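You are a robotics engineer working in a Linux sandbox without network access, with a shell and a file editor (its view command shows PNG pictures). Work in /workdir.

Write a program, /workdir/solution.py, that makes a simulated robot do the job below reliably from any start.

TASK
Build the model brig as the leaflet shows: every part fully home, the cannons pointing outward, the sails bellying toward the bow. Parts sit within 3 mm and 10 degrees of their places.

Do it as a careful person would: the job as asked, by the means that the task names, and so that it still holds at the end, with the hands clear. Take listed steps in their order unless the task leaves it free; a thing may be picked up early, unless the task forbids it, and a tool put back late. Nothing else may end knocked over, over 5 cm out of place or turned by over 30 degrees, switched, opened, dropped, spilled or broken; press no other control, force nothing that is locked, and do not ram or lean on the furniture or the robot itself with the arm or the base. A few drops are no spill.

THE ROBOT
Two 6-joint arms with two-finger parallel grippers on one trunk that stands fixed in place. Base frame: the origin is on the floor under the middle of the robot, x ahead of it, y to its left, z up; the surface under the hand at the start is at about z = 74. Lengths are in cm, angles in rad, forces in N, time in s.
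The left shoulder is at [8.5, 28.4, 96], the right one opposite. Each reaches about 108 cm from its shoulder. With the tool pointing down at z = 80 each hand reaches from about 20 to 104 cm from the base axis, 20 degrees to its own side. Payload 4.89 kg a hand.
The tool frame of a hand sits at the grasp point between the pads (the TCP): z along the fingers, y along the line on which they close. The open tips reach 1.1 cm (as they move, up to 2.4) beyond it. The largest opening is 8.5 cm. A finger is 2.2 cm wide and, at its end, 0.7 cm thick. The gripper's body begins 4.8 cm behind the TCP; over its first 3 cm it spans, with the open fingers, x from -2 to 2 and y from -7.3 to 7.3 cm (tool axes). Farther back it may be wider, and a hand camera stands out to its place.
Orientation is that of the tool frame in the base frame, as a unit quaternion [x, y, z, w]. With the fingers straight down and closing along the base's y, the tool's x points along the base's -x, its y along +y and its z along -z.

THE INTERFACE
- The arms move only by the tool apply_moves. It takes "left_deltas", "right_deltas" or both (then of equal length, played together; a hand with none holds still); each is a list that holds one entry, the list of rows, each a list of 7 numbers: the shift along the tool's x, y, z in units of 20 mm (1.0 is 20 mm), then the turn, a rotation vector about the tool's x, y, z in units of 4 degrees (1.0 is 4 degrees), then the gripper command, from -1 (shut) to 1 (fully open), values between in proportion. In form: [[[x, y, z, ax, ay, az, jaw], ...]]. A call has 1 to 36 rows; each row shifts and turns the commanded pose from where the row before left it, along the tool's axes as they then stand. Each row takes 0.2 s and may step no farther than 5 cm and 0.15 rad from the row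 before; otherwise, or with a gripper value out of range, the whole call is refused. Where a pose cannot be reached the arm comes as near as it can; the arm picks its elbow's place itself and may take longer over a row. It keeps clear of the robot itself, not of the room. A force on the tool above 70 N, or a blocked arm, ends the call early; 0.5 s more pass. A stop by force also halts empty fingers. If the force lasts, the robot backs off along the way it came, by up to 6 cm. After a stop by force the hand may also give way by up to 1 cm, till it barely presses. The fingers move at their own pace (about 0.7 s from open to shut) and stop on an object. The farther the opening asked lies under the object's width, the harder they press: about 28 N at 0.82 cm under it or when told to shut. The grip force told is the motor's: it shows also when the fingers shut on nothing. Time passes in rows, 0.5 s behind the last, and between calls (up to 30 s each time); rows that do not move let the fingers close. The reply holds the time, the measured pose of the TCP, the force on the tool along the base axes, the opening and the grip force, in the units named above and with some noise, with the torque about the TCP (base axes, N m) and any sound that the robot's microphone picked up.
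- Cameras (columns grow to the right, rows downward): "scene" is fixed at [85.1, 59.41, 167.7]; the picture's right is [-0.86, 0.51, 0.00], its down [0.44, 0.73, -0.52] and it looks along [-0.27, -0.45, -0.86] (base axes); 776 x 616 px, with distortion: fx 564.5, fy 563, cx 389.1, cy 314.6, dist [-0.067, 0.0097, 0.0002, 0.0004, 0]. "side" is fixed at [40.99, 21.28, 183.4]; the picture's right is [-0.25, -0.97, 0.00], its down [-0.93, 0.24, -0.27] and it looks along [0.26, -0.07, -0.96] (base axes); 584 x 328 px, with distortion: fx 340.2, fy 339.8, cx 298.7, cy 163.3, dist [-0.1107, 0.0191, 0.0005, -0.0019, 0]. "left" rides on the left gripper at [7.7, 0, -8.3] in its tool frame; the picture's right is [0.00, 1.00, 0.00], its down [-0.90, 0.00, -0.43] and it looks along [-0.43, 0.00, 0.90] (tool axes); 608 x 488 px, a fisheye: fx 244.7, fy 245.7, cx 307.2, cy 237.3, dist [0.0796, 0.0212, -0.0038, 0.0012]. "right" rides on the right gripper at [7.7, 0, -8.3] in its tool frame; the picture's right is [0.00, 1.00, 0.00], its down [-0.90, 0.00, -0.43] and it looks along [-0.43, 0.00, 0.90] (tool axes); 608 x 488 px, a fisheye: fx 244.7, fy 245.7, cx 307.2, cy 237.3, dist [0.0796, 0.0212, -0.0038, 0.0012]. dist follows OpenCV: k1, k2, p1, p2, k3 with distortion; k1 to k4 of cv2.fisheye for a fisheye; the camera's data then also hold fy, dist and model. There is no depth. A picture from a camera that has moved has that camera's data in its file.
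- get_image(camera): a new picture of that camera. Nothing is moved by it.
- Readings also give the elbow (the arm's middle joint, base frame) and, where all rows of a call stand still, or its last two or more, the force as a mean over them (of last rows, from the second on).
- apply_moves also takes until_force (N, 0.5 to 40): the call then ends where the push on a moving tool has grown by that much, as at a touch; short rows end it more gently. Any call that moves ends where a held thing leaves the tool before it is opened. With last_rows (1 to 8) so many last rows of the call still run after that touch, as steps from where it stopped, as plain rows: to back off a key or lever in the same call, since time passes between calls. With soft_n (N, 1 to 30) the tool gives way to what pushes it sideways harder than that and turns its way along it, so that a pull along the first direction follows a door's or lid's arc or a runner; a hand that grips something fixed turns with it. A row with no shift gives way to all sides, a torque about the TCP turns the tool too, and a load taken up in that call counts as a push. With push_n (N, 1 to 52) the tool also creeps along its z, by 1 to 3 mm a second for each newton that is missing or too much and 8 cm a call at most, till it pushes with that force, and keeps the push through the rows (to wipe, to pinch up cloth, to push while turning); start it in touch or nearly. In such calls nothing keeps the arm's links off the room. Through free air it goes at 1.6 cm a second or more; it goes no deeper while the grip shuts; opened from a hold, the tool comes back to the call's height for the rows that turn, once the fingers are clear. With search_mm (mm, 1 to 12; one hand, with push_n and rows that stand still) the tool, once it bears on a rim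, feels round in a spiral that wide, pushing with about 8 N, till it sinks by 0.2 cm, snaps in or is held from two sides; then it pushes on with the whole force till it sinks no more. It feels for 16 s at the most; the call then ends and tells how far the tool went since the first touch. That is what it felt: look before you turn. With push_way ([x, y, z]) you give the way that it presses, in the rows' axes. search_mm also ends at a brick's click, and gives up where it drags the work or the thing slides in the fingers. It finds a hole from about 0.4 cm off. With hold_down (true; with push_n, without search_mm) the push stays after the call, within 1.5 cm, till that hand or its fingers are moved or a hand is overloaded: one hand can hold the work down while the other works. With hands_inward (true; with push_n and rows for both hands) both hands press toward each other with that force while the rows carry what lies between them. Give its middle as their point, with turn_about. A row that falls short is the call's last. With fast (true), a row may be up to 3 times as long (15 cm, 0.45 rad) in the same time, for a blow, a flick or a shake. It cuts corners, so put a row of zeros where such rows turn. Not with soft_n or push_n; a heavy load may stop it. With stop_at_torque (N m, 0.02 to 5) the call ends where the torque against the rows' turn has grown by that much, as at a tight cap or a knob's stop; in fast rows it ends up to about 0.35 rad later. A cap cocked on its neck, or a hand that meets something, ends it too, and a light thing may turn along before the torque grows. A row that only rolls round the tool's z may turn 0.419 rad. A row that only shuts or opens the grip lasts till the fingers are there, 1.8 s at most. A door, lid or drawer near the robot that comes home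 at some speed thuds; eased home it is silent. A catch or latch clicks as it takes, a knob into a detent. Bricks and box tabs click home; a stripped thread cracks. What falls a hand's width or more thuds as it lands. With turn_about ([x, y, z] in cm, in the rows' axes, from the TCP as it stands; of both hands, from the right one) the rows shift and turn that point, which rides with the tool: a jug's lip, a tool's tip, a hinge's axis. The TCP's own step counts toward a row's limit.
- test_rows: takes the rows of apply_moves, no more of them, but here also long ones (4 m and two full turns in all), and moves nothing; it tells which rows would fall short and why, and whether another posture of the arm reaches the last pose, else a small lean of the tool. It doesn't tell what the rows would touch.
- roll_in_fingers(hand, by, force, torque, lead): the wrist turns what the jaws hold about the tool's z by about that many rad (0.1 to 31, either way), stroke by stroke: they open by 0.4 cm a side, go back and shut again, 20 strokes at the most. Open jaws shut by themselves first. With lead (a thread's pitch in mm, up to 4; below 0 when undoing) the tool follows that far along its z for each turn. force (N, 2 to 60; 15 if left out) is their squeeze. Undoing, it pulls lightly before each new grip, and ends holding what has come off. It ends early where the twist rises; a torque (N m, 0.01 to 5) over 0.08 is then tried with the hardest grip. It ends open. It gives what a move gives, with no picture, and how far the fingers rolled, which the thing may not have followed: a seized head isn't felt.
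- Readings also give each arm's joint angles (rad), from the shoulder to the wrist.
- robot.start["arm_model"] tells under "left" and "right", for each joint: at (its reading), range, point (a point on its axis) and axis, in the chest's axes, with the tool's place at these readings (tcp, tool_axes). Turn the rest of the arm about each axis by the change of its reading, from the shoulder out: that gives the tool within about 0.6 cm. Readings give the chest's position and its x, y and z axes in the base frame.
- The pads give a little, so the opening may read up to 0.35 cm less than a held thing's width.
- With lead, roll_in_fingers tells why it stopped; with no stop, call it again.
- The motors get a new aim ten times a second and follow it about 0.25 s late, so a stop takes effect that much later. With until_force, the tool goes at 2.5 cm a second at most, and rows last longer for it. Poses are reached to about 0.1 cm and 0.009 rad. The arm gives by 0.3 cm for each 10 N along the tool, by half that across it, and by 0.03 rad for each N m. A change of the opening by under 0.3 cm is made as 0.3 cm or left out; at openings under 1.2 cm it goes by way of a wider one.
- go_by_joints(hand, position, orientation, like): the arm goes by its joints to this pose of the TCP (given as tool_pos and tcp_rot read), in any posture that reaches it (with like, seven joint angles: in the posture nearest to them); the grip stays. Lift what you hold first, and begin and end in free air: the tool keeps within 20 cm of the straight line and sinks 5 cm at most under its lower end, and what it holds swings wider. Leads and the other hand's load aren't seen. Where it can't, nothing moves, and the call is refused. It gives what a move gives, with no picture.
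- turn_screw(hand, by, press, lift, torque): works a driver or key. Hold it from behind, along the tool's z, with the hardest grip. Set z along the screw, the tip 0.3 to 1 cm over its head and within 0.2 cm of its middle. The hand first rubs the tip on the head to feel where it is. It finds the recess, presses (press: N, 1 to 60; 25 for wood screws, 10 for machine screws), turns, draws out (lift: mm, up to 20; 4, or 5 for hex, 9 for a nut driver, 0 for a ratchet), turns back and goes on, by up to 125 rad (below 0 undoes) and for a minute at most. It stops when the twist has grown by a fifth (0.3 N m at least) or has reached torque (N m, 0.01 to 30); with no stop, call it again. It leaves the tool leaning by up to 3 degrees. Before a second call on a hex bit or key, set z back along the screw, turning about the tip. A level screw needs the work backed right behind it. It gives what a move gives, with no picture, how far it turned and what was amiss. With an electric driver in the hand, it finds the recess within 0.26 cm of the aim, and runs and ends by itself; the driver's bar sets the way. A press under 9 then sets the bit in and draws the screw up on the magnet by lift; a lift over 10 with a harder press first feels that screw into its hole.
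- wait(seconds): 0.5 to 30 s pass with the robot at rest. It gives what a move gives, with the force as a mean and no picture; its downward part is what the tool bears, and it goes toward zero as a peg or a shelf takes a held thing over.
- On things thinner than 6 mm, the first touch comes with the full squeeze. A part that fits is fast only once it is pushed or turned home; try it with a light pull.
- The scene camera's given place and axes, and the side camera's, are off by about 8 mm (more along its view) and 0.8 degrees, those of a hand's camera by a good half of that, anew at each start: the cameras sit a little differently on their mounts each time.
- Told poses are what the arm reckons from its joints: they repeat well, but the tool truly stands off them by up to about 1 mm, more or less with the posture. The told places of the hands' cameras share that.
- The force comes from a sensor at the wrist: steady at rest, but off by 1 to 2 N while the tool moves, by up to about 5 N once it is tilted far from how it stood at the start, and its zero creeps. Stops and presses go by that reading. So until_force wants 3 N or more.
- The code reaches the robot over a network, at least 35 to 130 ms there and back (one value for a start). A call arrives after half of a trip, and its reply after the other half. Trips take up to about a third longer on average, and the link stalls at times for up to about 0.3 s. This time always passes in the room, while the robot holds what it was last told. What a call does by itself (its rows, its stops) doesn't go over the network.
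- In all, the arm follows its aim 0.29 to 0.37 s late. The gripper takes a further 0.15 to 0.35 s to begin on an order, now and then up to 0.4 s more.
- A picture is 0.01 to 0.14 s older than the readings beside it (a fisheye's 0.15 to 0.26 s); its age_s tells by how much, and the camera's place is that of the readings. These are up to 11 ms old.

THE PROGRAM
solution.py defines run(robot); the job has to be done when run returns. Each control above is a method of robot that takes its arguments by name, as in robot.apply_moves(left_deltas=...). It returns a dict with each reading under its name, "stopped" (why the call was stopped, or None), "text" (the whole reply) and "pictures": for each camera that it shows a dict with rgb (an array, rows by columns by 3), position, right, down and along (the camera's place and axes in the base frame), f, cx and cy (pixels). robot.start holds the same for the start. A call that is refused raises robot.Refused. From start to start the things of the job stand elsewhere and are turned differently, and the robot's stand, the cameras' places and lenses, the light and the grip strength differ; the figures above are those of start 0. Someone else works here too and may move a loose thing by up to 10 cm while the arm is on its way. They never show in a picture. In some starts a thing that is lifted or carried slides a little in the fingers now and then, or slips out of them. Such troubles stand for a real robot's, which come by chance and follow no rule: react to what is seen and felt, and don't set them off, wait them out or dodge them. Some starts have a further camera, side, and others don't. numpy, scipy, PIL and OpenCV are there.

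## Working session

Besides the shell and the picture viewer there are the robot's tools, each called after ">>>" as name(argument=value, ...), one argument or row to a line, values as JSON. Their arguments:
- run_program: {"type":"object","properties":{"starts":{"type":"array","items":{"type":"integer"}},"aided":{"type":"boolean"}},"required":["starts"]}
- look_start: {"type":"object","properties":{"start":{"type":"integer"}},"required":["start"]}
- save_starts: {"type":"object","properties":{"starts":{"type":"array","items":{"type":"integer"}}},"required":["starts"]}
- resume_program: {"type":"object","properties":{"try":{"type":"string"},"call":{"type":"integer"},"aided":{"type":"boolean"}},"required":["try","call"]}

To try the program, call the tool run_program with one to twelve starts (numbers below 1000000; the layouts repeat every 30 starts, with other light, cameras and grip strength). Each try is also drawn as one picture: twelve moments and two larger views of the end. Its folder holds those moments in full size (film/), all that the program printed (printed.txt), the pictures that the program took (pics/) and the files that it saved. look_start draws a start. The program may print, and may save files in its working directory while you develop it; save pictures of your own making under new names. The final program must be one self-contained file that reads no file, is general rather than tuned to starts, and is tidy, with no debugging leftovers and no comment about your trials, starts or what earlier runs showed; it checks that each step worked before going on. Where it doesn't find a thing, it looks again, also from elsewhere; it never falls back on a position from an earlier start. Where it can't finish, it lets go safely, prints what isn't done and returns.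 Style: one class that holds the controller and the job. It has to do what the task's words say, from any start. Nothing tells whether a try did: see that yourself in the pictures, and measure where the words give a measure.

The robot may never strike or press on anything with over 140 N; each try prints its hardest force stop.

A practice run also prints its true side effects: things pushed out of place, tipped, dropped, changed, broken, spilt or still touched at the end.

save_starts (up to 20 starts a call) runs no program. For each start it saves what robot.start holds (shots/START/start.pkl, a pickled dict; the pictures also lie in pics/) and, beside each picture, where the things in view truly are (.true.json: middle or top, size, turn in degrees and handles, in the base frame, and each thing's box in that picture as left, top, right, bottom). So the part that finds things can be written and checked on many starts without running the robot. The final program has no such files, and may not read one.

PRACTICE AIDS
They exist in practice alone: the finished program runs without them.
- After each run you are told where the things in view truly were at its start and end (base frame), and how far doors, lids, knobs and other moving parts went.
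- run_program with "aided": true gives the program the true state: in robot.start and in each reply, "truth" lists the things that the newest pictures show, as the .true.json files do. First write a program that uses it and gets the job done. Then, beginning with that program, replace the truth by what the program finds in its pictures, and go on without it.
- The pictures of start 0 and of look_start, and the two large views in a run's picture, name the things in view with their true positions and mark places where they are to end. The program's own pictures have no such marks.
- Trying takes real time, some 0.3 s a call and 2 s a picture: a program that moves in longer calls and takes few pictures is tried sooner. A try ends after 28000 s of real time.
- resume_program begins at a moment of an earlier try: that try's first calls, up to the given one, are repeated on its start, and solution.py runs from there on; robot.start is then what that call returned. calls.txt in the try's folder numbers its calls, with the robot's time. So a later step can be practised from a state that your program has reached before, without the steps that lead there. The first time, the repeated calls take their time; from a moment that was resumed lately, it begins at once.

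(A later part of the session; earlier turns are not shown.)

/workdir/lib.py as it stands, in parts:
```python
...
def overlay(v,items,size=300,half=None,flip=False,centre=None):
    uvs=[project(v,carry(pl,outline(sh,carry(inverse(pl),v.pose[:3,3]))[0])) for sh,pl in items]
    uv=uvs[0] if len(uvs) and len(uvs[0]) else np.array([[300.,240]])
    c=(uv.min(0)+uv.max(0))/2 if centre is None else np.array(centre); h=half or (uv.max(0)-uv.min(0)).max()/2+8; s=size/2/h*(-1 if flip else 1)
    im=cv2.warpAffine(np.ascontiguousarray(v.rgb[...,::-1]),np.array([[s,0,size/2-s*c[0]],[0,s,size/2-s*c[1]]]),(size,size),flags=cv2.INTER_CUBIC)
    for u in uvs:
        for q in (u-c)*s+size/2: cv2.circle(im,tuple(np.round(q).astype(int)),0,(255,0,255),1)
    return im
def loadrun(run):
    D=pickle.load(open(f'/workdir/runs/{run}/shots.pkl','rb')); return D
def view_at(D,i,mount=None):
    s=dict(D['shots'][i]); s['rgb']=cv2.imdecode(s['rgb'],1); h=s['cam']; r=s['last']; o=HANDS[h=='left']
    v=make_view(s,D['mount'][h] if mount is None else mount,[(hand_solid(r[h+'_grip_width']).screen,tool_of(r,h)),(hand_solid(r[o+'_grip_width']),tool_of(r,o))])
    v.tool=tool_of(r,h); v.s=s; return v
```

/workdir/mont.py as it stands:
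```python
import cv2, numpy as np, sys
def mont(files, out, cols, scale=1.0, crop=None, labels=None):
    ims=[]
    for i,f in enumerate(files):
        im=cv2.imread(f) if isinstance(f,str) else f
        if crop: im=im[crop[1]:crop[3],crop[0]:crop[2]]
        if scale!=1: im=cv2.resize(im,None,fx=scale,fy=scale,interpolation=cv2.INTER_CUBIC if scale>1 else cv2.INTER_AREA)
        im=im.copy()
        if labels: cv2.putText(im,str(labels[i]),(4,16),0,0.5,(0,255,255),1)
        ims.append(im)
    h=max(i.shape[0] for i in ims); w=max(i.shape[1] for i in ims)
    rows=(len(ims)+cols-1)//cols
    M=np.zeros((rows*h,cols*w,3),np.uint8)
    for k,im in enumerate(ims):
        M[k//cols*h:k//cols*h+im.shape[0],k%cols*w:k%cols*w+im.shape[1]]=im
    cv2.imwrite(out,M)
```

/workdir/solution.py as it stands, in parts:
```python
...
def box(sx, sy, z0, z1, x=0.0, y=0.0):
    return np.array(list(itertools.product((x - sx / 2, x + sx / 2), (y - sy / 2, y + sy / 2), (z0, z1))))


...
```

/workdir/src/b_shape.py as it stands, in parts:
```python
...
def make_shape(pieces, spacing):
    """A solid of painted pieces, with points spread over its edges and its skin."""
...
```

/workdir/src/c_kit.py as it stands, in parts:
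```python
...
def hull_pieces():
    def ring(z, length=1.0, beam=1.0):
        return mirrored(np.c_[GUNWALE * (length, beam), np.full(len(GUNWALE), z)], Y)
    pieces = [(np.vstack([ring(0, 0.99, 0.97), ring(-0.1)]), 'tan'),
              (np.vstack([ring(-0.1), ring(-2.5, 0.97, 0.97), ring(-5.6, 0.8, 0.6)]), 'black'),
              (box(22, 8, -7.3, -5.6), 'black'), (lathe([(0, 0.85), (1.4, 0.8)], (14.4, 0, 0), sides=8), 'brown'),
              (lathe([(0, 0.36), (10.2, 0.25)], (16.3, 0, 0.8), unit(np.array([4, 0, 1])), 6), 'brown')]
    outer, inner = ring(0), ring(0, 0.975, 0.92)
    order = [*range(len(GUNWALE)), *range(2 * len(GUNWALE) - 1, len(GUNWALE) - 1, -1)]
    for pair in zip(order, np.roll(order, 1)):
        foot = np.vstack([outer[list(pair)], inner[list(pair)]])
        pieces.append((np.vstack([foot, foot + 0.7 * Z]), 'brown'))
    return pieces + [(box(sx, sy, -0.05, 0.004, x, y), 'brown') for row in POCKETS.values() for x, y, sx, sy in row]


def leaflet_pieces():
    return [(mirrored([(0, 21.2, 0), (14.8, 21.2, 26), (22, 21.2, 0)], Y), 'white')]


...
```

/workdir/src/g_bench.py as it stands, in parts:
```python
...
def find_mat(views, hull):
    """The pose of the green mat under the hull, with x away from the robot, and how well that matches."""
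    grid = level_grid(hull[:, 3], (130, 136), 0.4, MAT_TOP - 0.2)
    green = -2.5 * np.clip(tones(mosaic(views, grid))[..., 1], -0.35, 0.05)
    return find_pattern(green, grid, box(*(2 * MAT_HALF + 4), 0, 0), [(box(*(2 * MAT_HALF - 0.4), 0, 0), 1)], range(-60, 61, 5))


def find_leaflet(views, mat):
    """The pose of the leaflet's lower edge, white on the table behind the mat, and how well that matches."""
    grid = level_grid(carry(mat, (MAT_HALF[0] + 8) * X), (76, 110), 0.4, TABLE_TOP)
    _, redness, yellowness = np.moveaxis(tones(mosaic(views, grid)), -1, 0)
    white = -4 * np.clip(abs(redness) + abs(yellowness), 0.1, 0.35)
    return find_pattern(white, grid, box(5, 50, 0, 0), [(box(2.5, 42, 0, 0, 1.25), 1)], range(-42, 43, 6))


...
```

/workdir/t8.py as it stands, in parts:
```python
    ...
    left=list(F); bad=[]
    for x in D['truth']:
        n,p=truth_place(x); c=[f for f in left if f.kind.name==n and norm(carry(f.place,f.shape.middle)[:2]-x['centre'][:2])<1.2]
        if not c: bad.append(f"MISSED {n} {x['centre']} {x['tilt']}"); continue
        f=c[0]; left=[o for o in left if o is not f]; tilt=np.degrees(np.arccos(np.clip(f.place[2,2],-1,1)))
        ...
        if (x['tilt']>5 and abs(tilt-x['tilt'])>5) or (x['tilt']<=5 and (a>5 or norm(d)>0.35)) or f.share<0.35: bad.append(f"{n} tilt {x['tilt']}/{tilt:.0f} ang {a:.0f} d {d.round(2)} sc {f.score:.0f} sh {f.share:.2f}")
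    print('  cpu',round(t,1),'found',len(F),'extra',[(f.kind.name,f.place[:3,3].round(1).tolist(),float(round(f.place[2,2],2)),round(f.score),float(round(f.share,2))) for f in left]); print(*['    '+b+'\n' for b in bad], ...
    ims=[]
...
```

```bash
cd /workdir && cat > t7.py <<'E'
from lib import *
hs=make_shape(hull_pieces(),0.5); ls=make_shape(leaflet_pieces(),1.2)
D=loadrun('012_start34'); hull=D['hull']; V=[view_at(D,i) for i in range(20)]
m,_=find_mat(V,hull); l,_=find_leaflet(V,m)
ims=[overlay(V[i],[(hs,hull),(ls,l)],600,half=h,centre=c) for i,h,c in ((10,170,(320,260)),(12,110,(120,290)),(19,150,(400,290)))]
mont(ims,'v/m1.png',3)
E
python3 t7.py; (python3 t8.py $(cd runs; ls -d 012_* | head -8) > v/o1.txt &  python3 t8.py $(cd runs; ls -d 012_* | tail -4; ls -d 010_*) > v/o2.txt; wait); cat v/o1.txt v/o2.txt
```

```text
== 012_start33 mat [-5. -2.] 0.0 0.55 leaf [ 12.4 -18.6] 0.88
  cpu 25.6 found 17 extra [('pennant', [60.7, -15.3, 74.8], 1.0, 10, 0.54)]
    pennant tilt 0/77 ang 177 d [-0.02  0.74  0.58] sc 7 sh 0.46
== 012_start34 mat [-5. -2.] 0.0 0.56 leaf [20.8  4.2] 0.93
  cpu 14.6 found 17 extra [('pennant', [53.3, -25.0, 74.8], 1.0, 8, 0.48)]
== 012_start35 mat [-5. -2.] 0.0 0.52 leaf [21.2 -4.6] 0.94
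  cpu 12.1 found 17 extra [('pennant', [50.0, -39.8, 74.8], 1.0, 9, 0.4)]
== 012_start36 mat [-5. -2.] 0.0 0.51 leaf [15.2 -6.2] 0.93
  cpu 11.8 found 17 extra [('pennant', [58.1, -43.5, 74.8], 1.0, 12, 0.55)]
== 012_start42 mat [-5. -2.] 0.0 0.49 leaf [19.2 -3.4] 0.97
  cpu 12.1 found 17 extra [('pennant', [51.2, -31.8, 74.8], 1.0, 10, 0.48)]
    cannon tilt 21/0 ang 0 d [0.11 0.04 0.51] sc 17 sh 0.40
== 012_start44 mat [-5. -2.] 0.0 0.52 leaf [15.6 -5.4] 0.97
  cpu 12.4 found 17 extra [('pennant', [60.7, -21.4, 74.8], 1.0, 10, 0.52)]
== 012_start45 mat [-5. -2.] 0.0 0.53 leaf [16.8  1.8] 0.93
  cpu 19.5 found 17 extra [('pennant', [85.2, -38.9, 74.8], 1.0, 11, 0.53)]
== 012_start47 mat [-5. -2.] 0.0 0.5 leaf [19.6 -0.6] 0.97
  cpu 11.5 found 17 extra [('pennant', [80.8, -18.4, 74.8], 1.0, 11, 0.63)]
== 012_start50 mat [-5. -2.] 0.0 0.52 leaf [19.6  6.2] 0.94
  cpu 14.6 found 17 extra [('pennant', [52.9, -15.3, 74.8], 1.0, 7, 0.43)]
    cannon tilt 0/5 ang 5 d [-0.02  0.17  0.16] sc 15 sh 0.61
== 012_start53 mat [-5. -2.] 0.0 0.53 leaf [ 17.2 -15.4] 0.94
  cpu 12.8 found 17 extra [('pennant', [64.2, -46.3, 74.8], 1.0, 9, 0.4)]
== 012_start56 mat [-5. -2.] 0.0 0.53 leaf [17.6  7.8] 0.95
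  cpu 12.7 found 17 extra [('cannon', [65.2, 45.0, 74.0], 1.0, 11, 0.35), ('pennant', [53.0, -41.1, 74.8], 1.0, 10, 0.42)]
    MISSED cannon [64.6, 44.4, 75.3] 0
     helm tilt 0/0 ang 1 d [ 0.05 -0.05  0.  ] sc 14 sh 0.31
== 012_start58 mat [-5. -2.] 0.0 0.49 leaf [20.8  1. ] 0.97
  cpu 11.4 found 17 extra [('pennant', [63.3, -48.6, 74.8], 1.0, 9, 0.57)]
== 010_start0 mat [-5. -2.] 0.0 0.51 leaf [17.2  0.6] 0.98
  cpu 11.7 found 17 extra [('pennant', [54.5, -23.4, 74.8], 1.0, 10, 0.43)]
    MISSED cannon [66.3, 6.1, 84.9] 0
     MISSED cannon [66.3, 6.0, 82.9] 0
     MISSED cannon [66.3, 14.6, 85.0] 0
     MISSED cannon [66.3, 14.5, 82.9] 0
     MISSED cannon [73.7, 6.0, 85.1] 0
     MISSED cannon [73.9, 6.0, 84.7] 1
     MISSED cannon [73.7, 6.0, 82.9] 0
     MISSED cannon [73.6, 14.5, 85.0] 0
     MISSED cannon [73.7, 14.5, 82.9] 0
     MISSED boat [70.1, 10.4, 84.9] 1
     MISSED boat [70.0, 10.2, 82.8] 0
     MISSED deck house [70.1, 23.4, 85.8] 1
     MISSED deck house [70.0, 23.3, 83.5] 0
     MISSED helm [70.1, 28.3, 85.9] 0
     MISSED helm [70.0, 28.4, 83.6] 0
     MISSED mast [70.2, 1.5, 90.0] 0
     MISSED mast [70.0, 1.5, 86.1] 0
     MISSED mast [70.0, 18.3, 90.0] 0
     MISSED mast [70.0, 18.3, 86.1] 0
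     MISSED wide sail [70.1, 17.4, 92.6] 2
     MISSED wide sail [70.0, 17.5, 88.0] 2
     MISSED wide sail [70.4, 0.6, 92.6] 1
     MISSED wide sail [70.0, 0.7, 88.0] 2
     MISSED topmast [69.9, 18.2, 98.1] 1
     MISSED topmast [70.1, 18.3, 98.0] 1
     MISSED wide sail [70.0, 17.4, 88.0] 2
     MISSED topmast [69.8, 18.3, 97.7] 1
     MISSED topmast [70.0, 18.3, 97.8] 2
== 010_start1 mat [-5. -2.] 0.0 0.52 leaf [19.6 -5.8] 0.97
  cpu 13.5 found 17 extra [('pennant', [56.9, -15.7, 74.8], 1.0, 10, 0.53)]
    MISSED cannon [68.7, 5.9, 85.1] 1
     MISSED cannon [68.7, 6.0, 82.9] 0
     MISSED cannon [68.8, 14.4, 85.1] 1
     MISSED cannon [68.7, 14.5, 82.9] 0
     MISSED cannon [61.3, 6.0, 85.0] 0
     MISSED cannon [61.3, 6.0, 82.9] 0
     MISSED cannon [61.5, 14.5, 85.0] 1
     MISSED cannon [61.3, 14.5, 82.9] 0
     MISSED boat [65.0, 10.1, 84.9] 0
     MISSED boat [65.0, 10.3, 82.8] 0
     MISSED deck house [65.0, 23.2, 85.6] 0
     MISSED deck house [65.0, 23.3, 83.5] 0
     MISSED helm [65.2, 28.3, 85.8] 0
     MISSED helm [65.0, 28.4, 83.6] 0
     MISSED mast [65.1, 1.6, 89.9] 0
     MISSED mast [65.0, 1.5, 86.1] 0
     MISSED mast [64.9, 18.4, 89.9] 0
     MISSED mast [65.0, 18.3, 86.1] 0
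     MISSED wide sail [65.0, 17.3, 92.7] 0
     MISSED wide sail [65.1, 17.5, 88.0] 2
     MISSED wide sail [65.1, 0.3, 92.6] 2
     MISSED wide sail [65.0, 17.5, 88.0] 2
     MISSED wide sail [65.1, 0.7, 88.0] 2
     MISSED topmast [65.2, 1.7, 98.3] 1
     MISSED wide sail [65.0, 0.6, 88.0] 1
     MISSED topmast [65.0, 1.5, 95.5] 0
     MISSED topmast [65.1, 18.4, 98.4] 0
     MISSED topmast [65.0, 1.4, 95.5] 0
     MISSED wide sail [65.0, 17.4, 88.0] 0
     MISSED topmast [65.0, 18.3, 95.5] 0
     MISSED narrow sail [65.1, 17.2, 100.9] 2
     MISSED topmast [65.0, 1.4, 95.6] 1
     MISSED topmast [65.0, 18.2, 95.5] 0
     MISSED narrow sail [65.0, 17.4, 96.4] 2
     MISSED narrow sail [64.9, 0.2, 100.7] 2
     MISSED narrow sail [65.0, 0.6, 96.4] 2
     MISSED topmast [65.0, 18.2, 95.6] 0
     MISSED pennant [65.0, 0.1, 103.7] 1
     MISSED narrow sail [65.1, 0.6, 96.4] 2
     MISSED pennant [65.1, 0.0, 101.0] 2
== 010_start7 mat [-5. -2.] 0.0 0.52 leaf [18.8 -7.8] 0.95
  cpu 11.2 found 17 extra [('pennant', [51.0, -38.6, 74.8], 1.0, 11, 0.56)]
    MISSED cannon [66.3, 1.0, 84.9] 0
     MISSED cannon [66.3, 1.1, 82.9] 0
     MISSED cannon [73.6, 9.4, 85.0] 0
     MISSED cannon [73.7, 9.6, 82.9] 0
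     MISSED cannon [66.4, 9.5, 84.9] 1
     MISSED cannon [66.3, 9.5, 82.9] 0
     MISSED cannon [73.6, 1.1, 84.9] 0
     MISSED cannon [73.6, 9.5, 82.9] 0
     MISSED cannon [66.2, 1.1, 82.9] 0
     MISSED cannon [66.2, 9.5, 82.9] 0
     MISSED cannon [73.6, 1.0, 82.9] 0
     MISSED deck house [70.1, 18.3, 85.6] 0
     MISSED deck house [70.0, 18.3, 83.5] 0
     MISSED helm [70.1, 23.3, 85.8] 1
     MISSED helm [70.0, 23.4, 83.6] 0
     MISSED mast [70.0, -3.6, 89.7] 1
     MISSED mast [69.9, -3.5, 86.1] 0
     MISSED mast [70.0, 13.3, 89.9] 0
     MISSED mast [69.9, 13.3, 86.1] 0
     MISSED wide sail [70.0, 12.4, 92.6] 2
     MISSED mast [70.0, 13.3, 86.1] 0
     MISSED wide sail [70.0, 12.4, 88.0] 1
     MISSED wide sail [69.8, -4.4, 92.7] 2
     MISSED wide sail [69.9, -4.3, 88.0] 2
     MISSED topmast [69.9, -3.6, 98.5] 1
     MISSED wide sail [70.0, 12.5, 88.0] 1
     MISSED wide sail [69.9, -4.4, 88.0] 1
     MISSED topmast [69.9, -3.5, 95.5] 0
     MISSED topmast [70.1, 13.2, 98.6] 0
     MISSED topmast [69.9, 13.3, 95.5] 0
     MISSED topmast [69.9, -3.5, 95.6] 0
     MISSED narrow sail [70.0, 12.2, 100.9] 1
     MISSED topmast [70.0, 13.2, 95.6] 1
     MISSED narrow sail [70.0, 12.3, 96.4] 1
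     MISSED narrow sail [70.0, 12.4, 96.4] 2
     MISSED narrow sail [70.1, -4.5, 101.0] 2
     MISSED topmast [69.9, -3.6, 95.6] 1
     MISSED narrow sail [69.9, -4.5, 96.4] 2
     MISSED pennant [69.8, -5.0, 103.7] 1
     MISSED narrow sail [69.9, -4.4, 96.4] 2
     MISSED pennant [69.9, -5.0, 101.0] 2
== 010_start9 mat [-5. -2.] 0.0 0.52 leaf [18.4  3.4] 0.97
  cpu 11.6 found 17 extra [('pennant', [60.7, -26.3, 74.8], 1.0, 11, 0.5)]
    MISSED cannon [76.3, 4.5, 84.9] 1
     MISSED cannon [76.3, 4.5, 82.9] 0
     MISSED cannon [76.3, -3.9, 85.0] 0
     MISSED cannon [76.1, 4.5, 82.9] 0
     MISSED cannon [76.0, -4.1, 82.9] 0
     MISSED cannon [83.7, 4.6, 85.0] 1
     MISSED cannon [83.6, 4.4, 82.9] 0
     MISSED cannon [83.6, -3.9, 85.0] 0
     MISSED cannon [83.4, -4.1, 82.9] 0
     MISSED boat [80.0, 0.3, 84.8] 2
     MISSED cannon [76.1, -4.1, 82.9] 0
     MISSED cannon [83.5, -4.1, 82.9] 0
     MISSED boat [79.8, 0.2, 82.8] 0
     MISSED deck house [80.0, 13.2, 85.7] 0
     MISSED cannon [76.0, 4.5, 82.9] 0
     MISSED cannon [83.4, -4.0, 82.9] 0
     MISSED cannon [83.5, 4.5, 82.9] 0
     MISSED deck house [79.8, 13.2, 83.5] 0
     MISSED boat [79.7, 0.2, 82.8] 0
     MISSED helm [80.0, 18.5, 85.9] 0
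     MISSED helm [79.8, 18.3, 83.6] 0
     MISSED mast [80.0, -8.5, 89.9] 0
     MISSED mast [79.7, -8.6, 86.1] 0
     MISSED mast [80.3, 8.3, 89.9] 0
     MISSED cannon [76.0, -4.0, 82.9] 0
     MISSED mast [79.8, 8.3, 86.1] 0
     MISSED mast [79.7, -8.5, 86.1] 0
     MISSED wide sail [79.8, 7.4, 92.6] 1
     MISSED mast [79.8, 8.2, 86.1] 0
     MISSED wide sail [79.8, 7.4, 88.0] 2
     MISSED wide sail [79.6, -9.4, 92.5] 1
     MISSED wide sail [79.7, -9.4, 88.0] 1
     MISSED topmast [79.6, -8.5, 98.4] 1
     MISSED topmast [79.9, -8.7, 97.7] 1
     MISSED topmast [80.0, -8.7, 97.8] 2
     MISSED topmast [79.9, -8.6, 97.8] 1
```

View /workdir/v/m1.png

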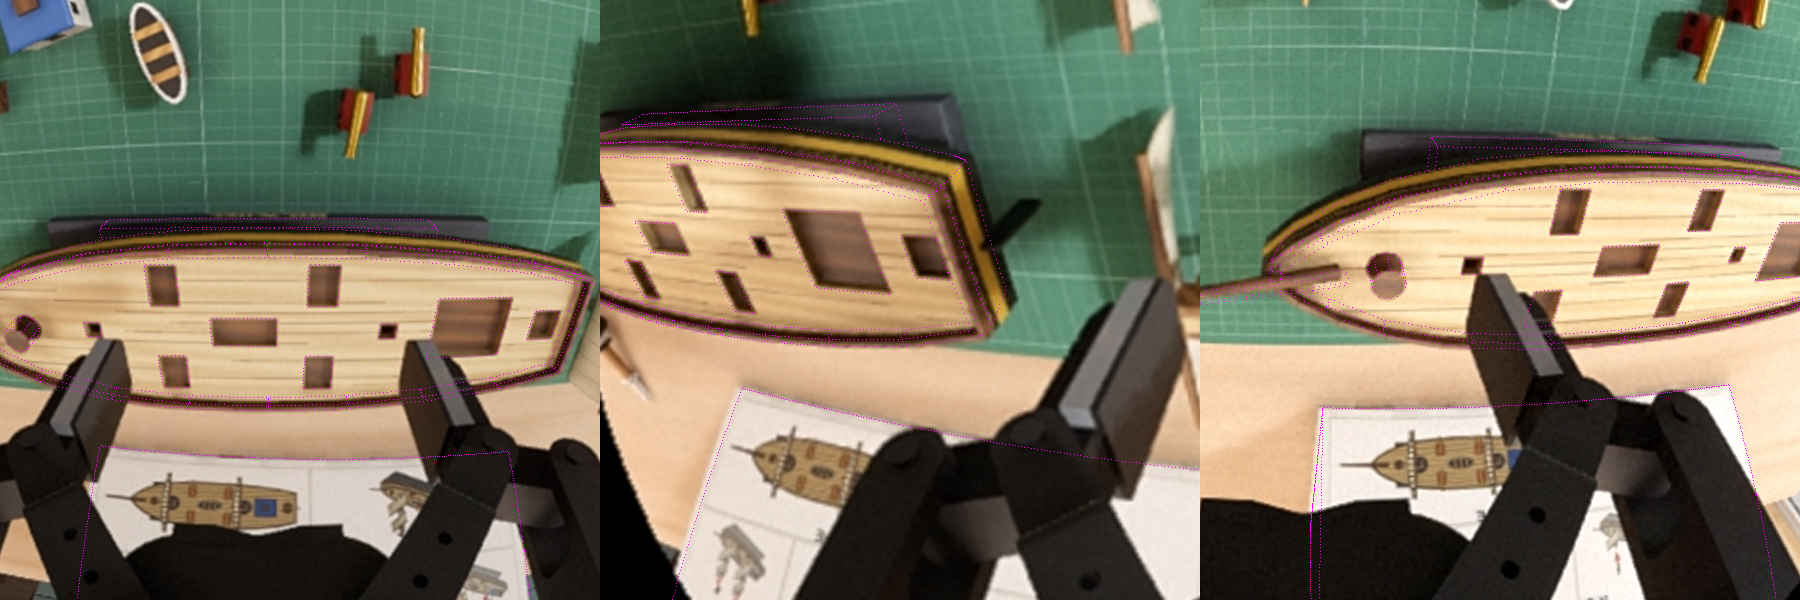

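```bash
cd /workdir && python3 - <<'E'
s=open('src/c_kit.py').read()
s=s.replace("(np.vstack([ring(-0.1), ring(-2.5, 0.97, 0.97), ring(-5.6, 0.8, 0.6)]), 'black'),\n              (box(22, 8, -7.3, -5.6), 'black'), (lathe",
"(np.vstack([ring(-0.1, 1.005, 1.03), ring(-2.5, 0.98, 1.03), ring(-6, 0.8, 0.6)]), 'black'),\n              (box(30.2, 9.2, -7.3, -6.1), 'black'), (box(2.4, 0.5, -5.5, -1.5, -19.2), 'black'),\n              (lathe")
open('src/c_kit.py','w').write(s)
s=open('t8.py').read()
s=s.replace("    for x in D['truth']:\n","    for x in D['truth']:\n        if x['centre'][2]>82: continue\n")
s=s.replace("for f in left]); print","for f in left if len(left)>1]); print")
open('t8.py','w').write(s)
E
for r in 33 42 56; do python3 t8.py 012_start$r > v/o$r.txt; done; grep -h -E "pennant|cpu" v/o33.txt | cut -c1-330; grep -h cannon v/o42.txt v/o56.txt | cut -c1-330; python3 -c "
from mont import *
mont(['v/det_012_start%d.png'%k for k in (33,42,56)],'v/m1.png',1,crop=(0,200,1800,400))"
```

```text
  lead [ 60.6 -15.6] | pennant [ 0.  0. -1.] y-88 9.6 0.54 | pennant [-1.  -0.1  0. ] y-20 7.5 0.31 | pennant [ 0.  0. -1.] y-178 6.1 0.41 | pennant [ 0.  0. -1.] y49 7.2 0.32 | pennant [ 0.  0. -1.] y70 7.3 0.35 | pennant [ 0.8  0.1 -0.6] y-104 7.2 0.34
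  lead [ 67.2 -31.8] | pennant [ 0.  0. -1.] y-90 5.8 0.48 | pennant [-1.   0.1 -0.2] y106 7.3 0.46 | pennant [ 0.8  0.  -0.7] y-90 4.4 0.45 | pennant [ 0.  0. -1.] y94 5.7 0.45 | pennant [-1.   0.  -0.1] y-88 5.6 0.27 | pennant [-1.   0.  -0.1] y-91 5.6 0.27
  cpu 21.2 found 17 extra []
    pennant tilt 0/77 ang 177 d [-0.02  0.74  0.58] sc 7 sh 0.46
  lead [56.6 -9.2] | cannon [ 0.  0. -1.] y165 19.5 0.58 | cannon [ 0.  0. -1.] y-15 15.0 0.50
  lead [59.   4.6] | cannon [ 0.  0. -1.] y94 20.0 0.55 | cannon [ 0.  0. -1.] y-86 16.2 0.45
  lead [58.4 12.4] | cannon [ 0.  0. -1.] y-89 19.3 0.49 | cannon [ 0.  0. -1.] y90 15.2 0.42
  lead [83.  35.8] | cannon [ 0.  0. -1.] y-131 17.1 0.40 | cannon [-0.8  0.   0.6] y38 17.1 0.40 | cannon [-1.  0.  0.] y7 16.8 0.41 | cannon [ 1.  -0.1  0.1] y159 14.5 0.31 | cannon [ 0.7 -0.1  0.7] y-147 14.9 0.37 | cannon [0.8 0.2 0.6] y-163 14.8 0.34
    cannon tilt 21/0 ang 0 d [0.11 0.04 0.51] sc 17 sh 0.40
  lead [54.9  4.4] | cannon [ 0.  0. -1.] y174 19.4 0.51 | cannon [ 0.  0. -1.] y-6 15.2 0.44
  lead [58.5 20.6] | cannon [ 0.  0. -1.] y-166 16.0 0.57 | cannon [ 0.  0. -1.] y16 13.2 0.49
  lead [65.1 44.6] | cannon [ 0.  -0.1 -1. ] y145 11.4 0.31 | cannon [ 0.  0. -1.] y-48 10.9 0.35
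  lead [58.5  9.8] | cannon [ 0.  0. -1.] y-104 18.2 0.51 | cannon [ 0.  0. -1.] y75 15.0 0.41
  cpu 12.0 found 17 extra [('cannon', [65.2, 45.0, 74.0], 1.0, 11, 0.35), ('pennant', [53.0, -41.1, 74.8], 1.0, 10, 0.42)]
    MISSED cannon [64.6, 44.4, 75.3] 0
```

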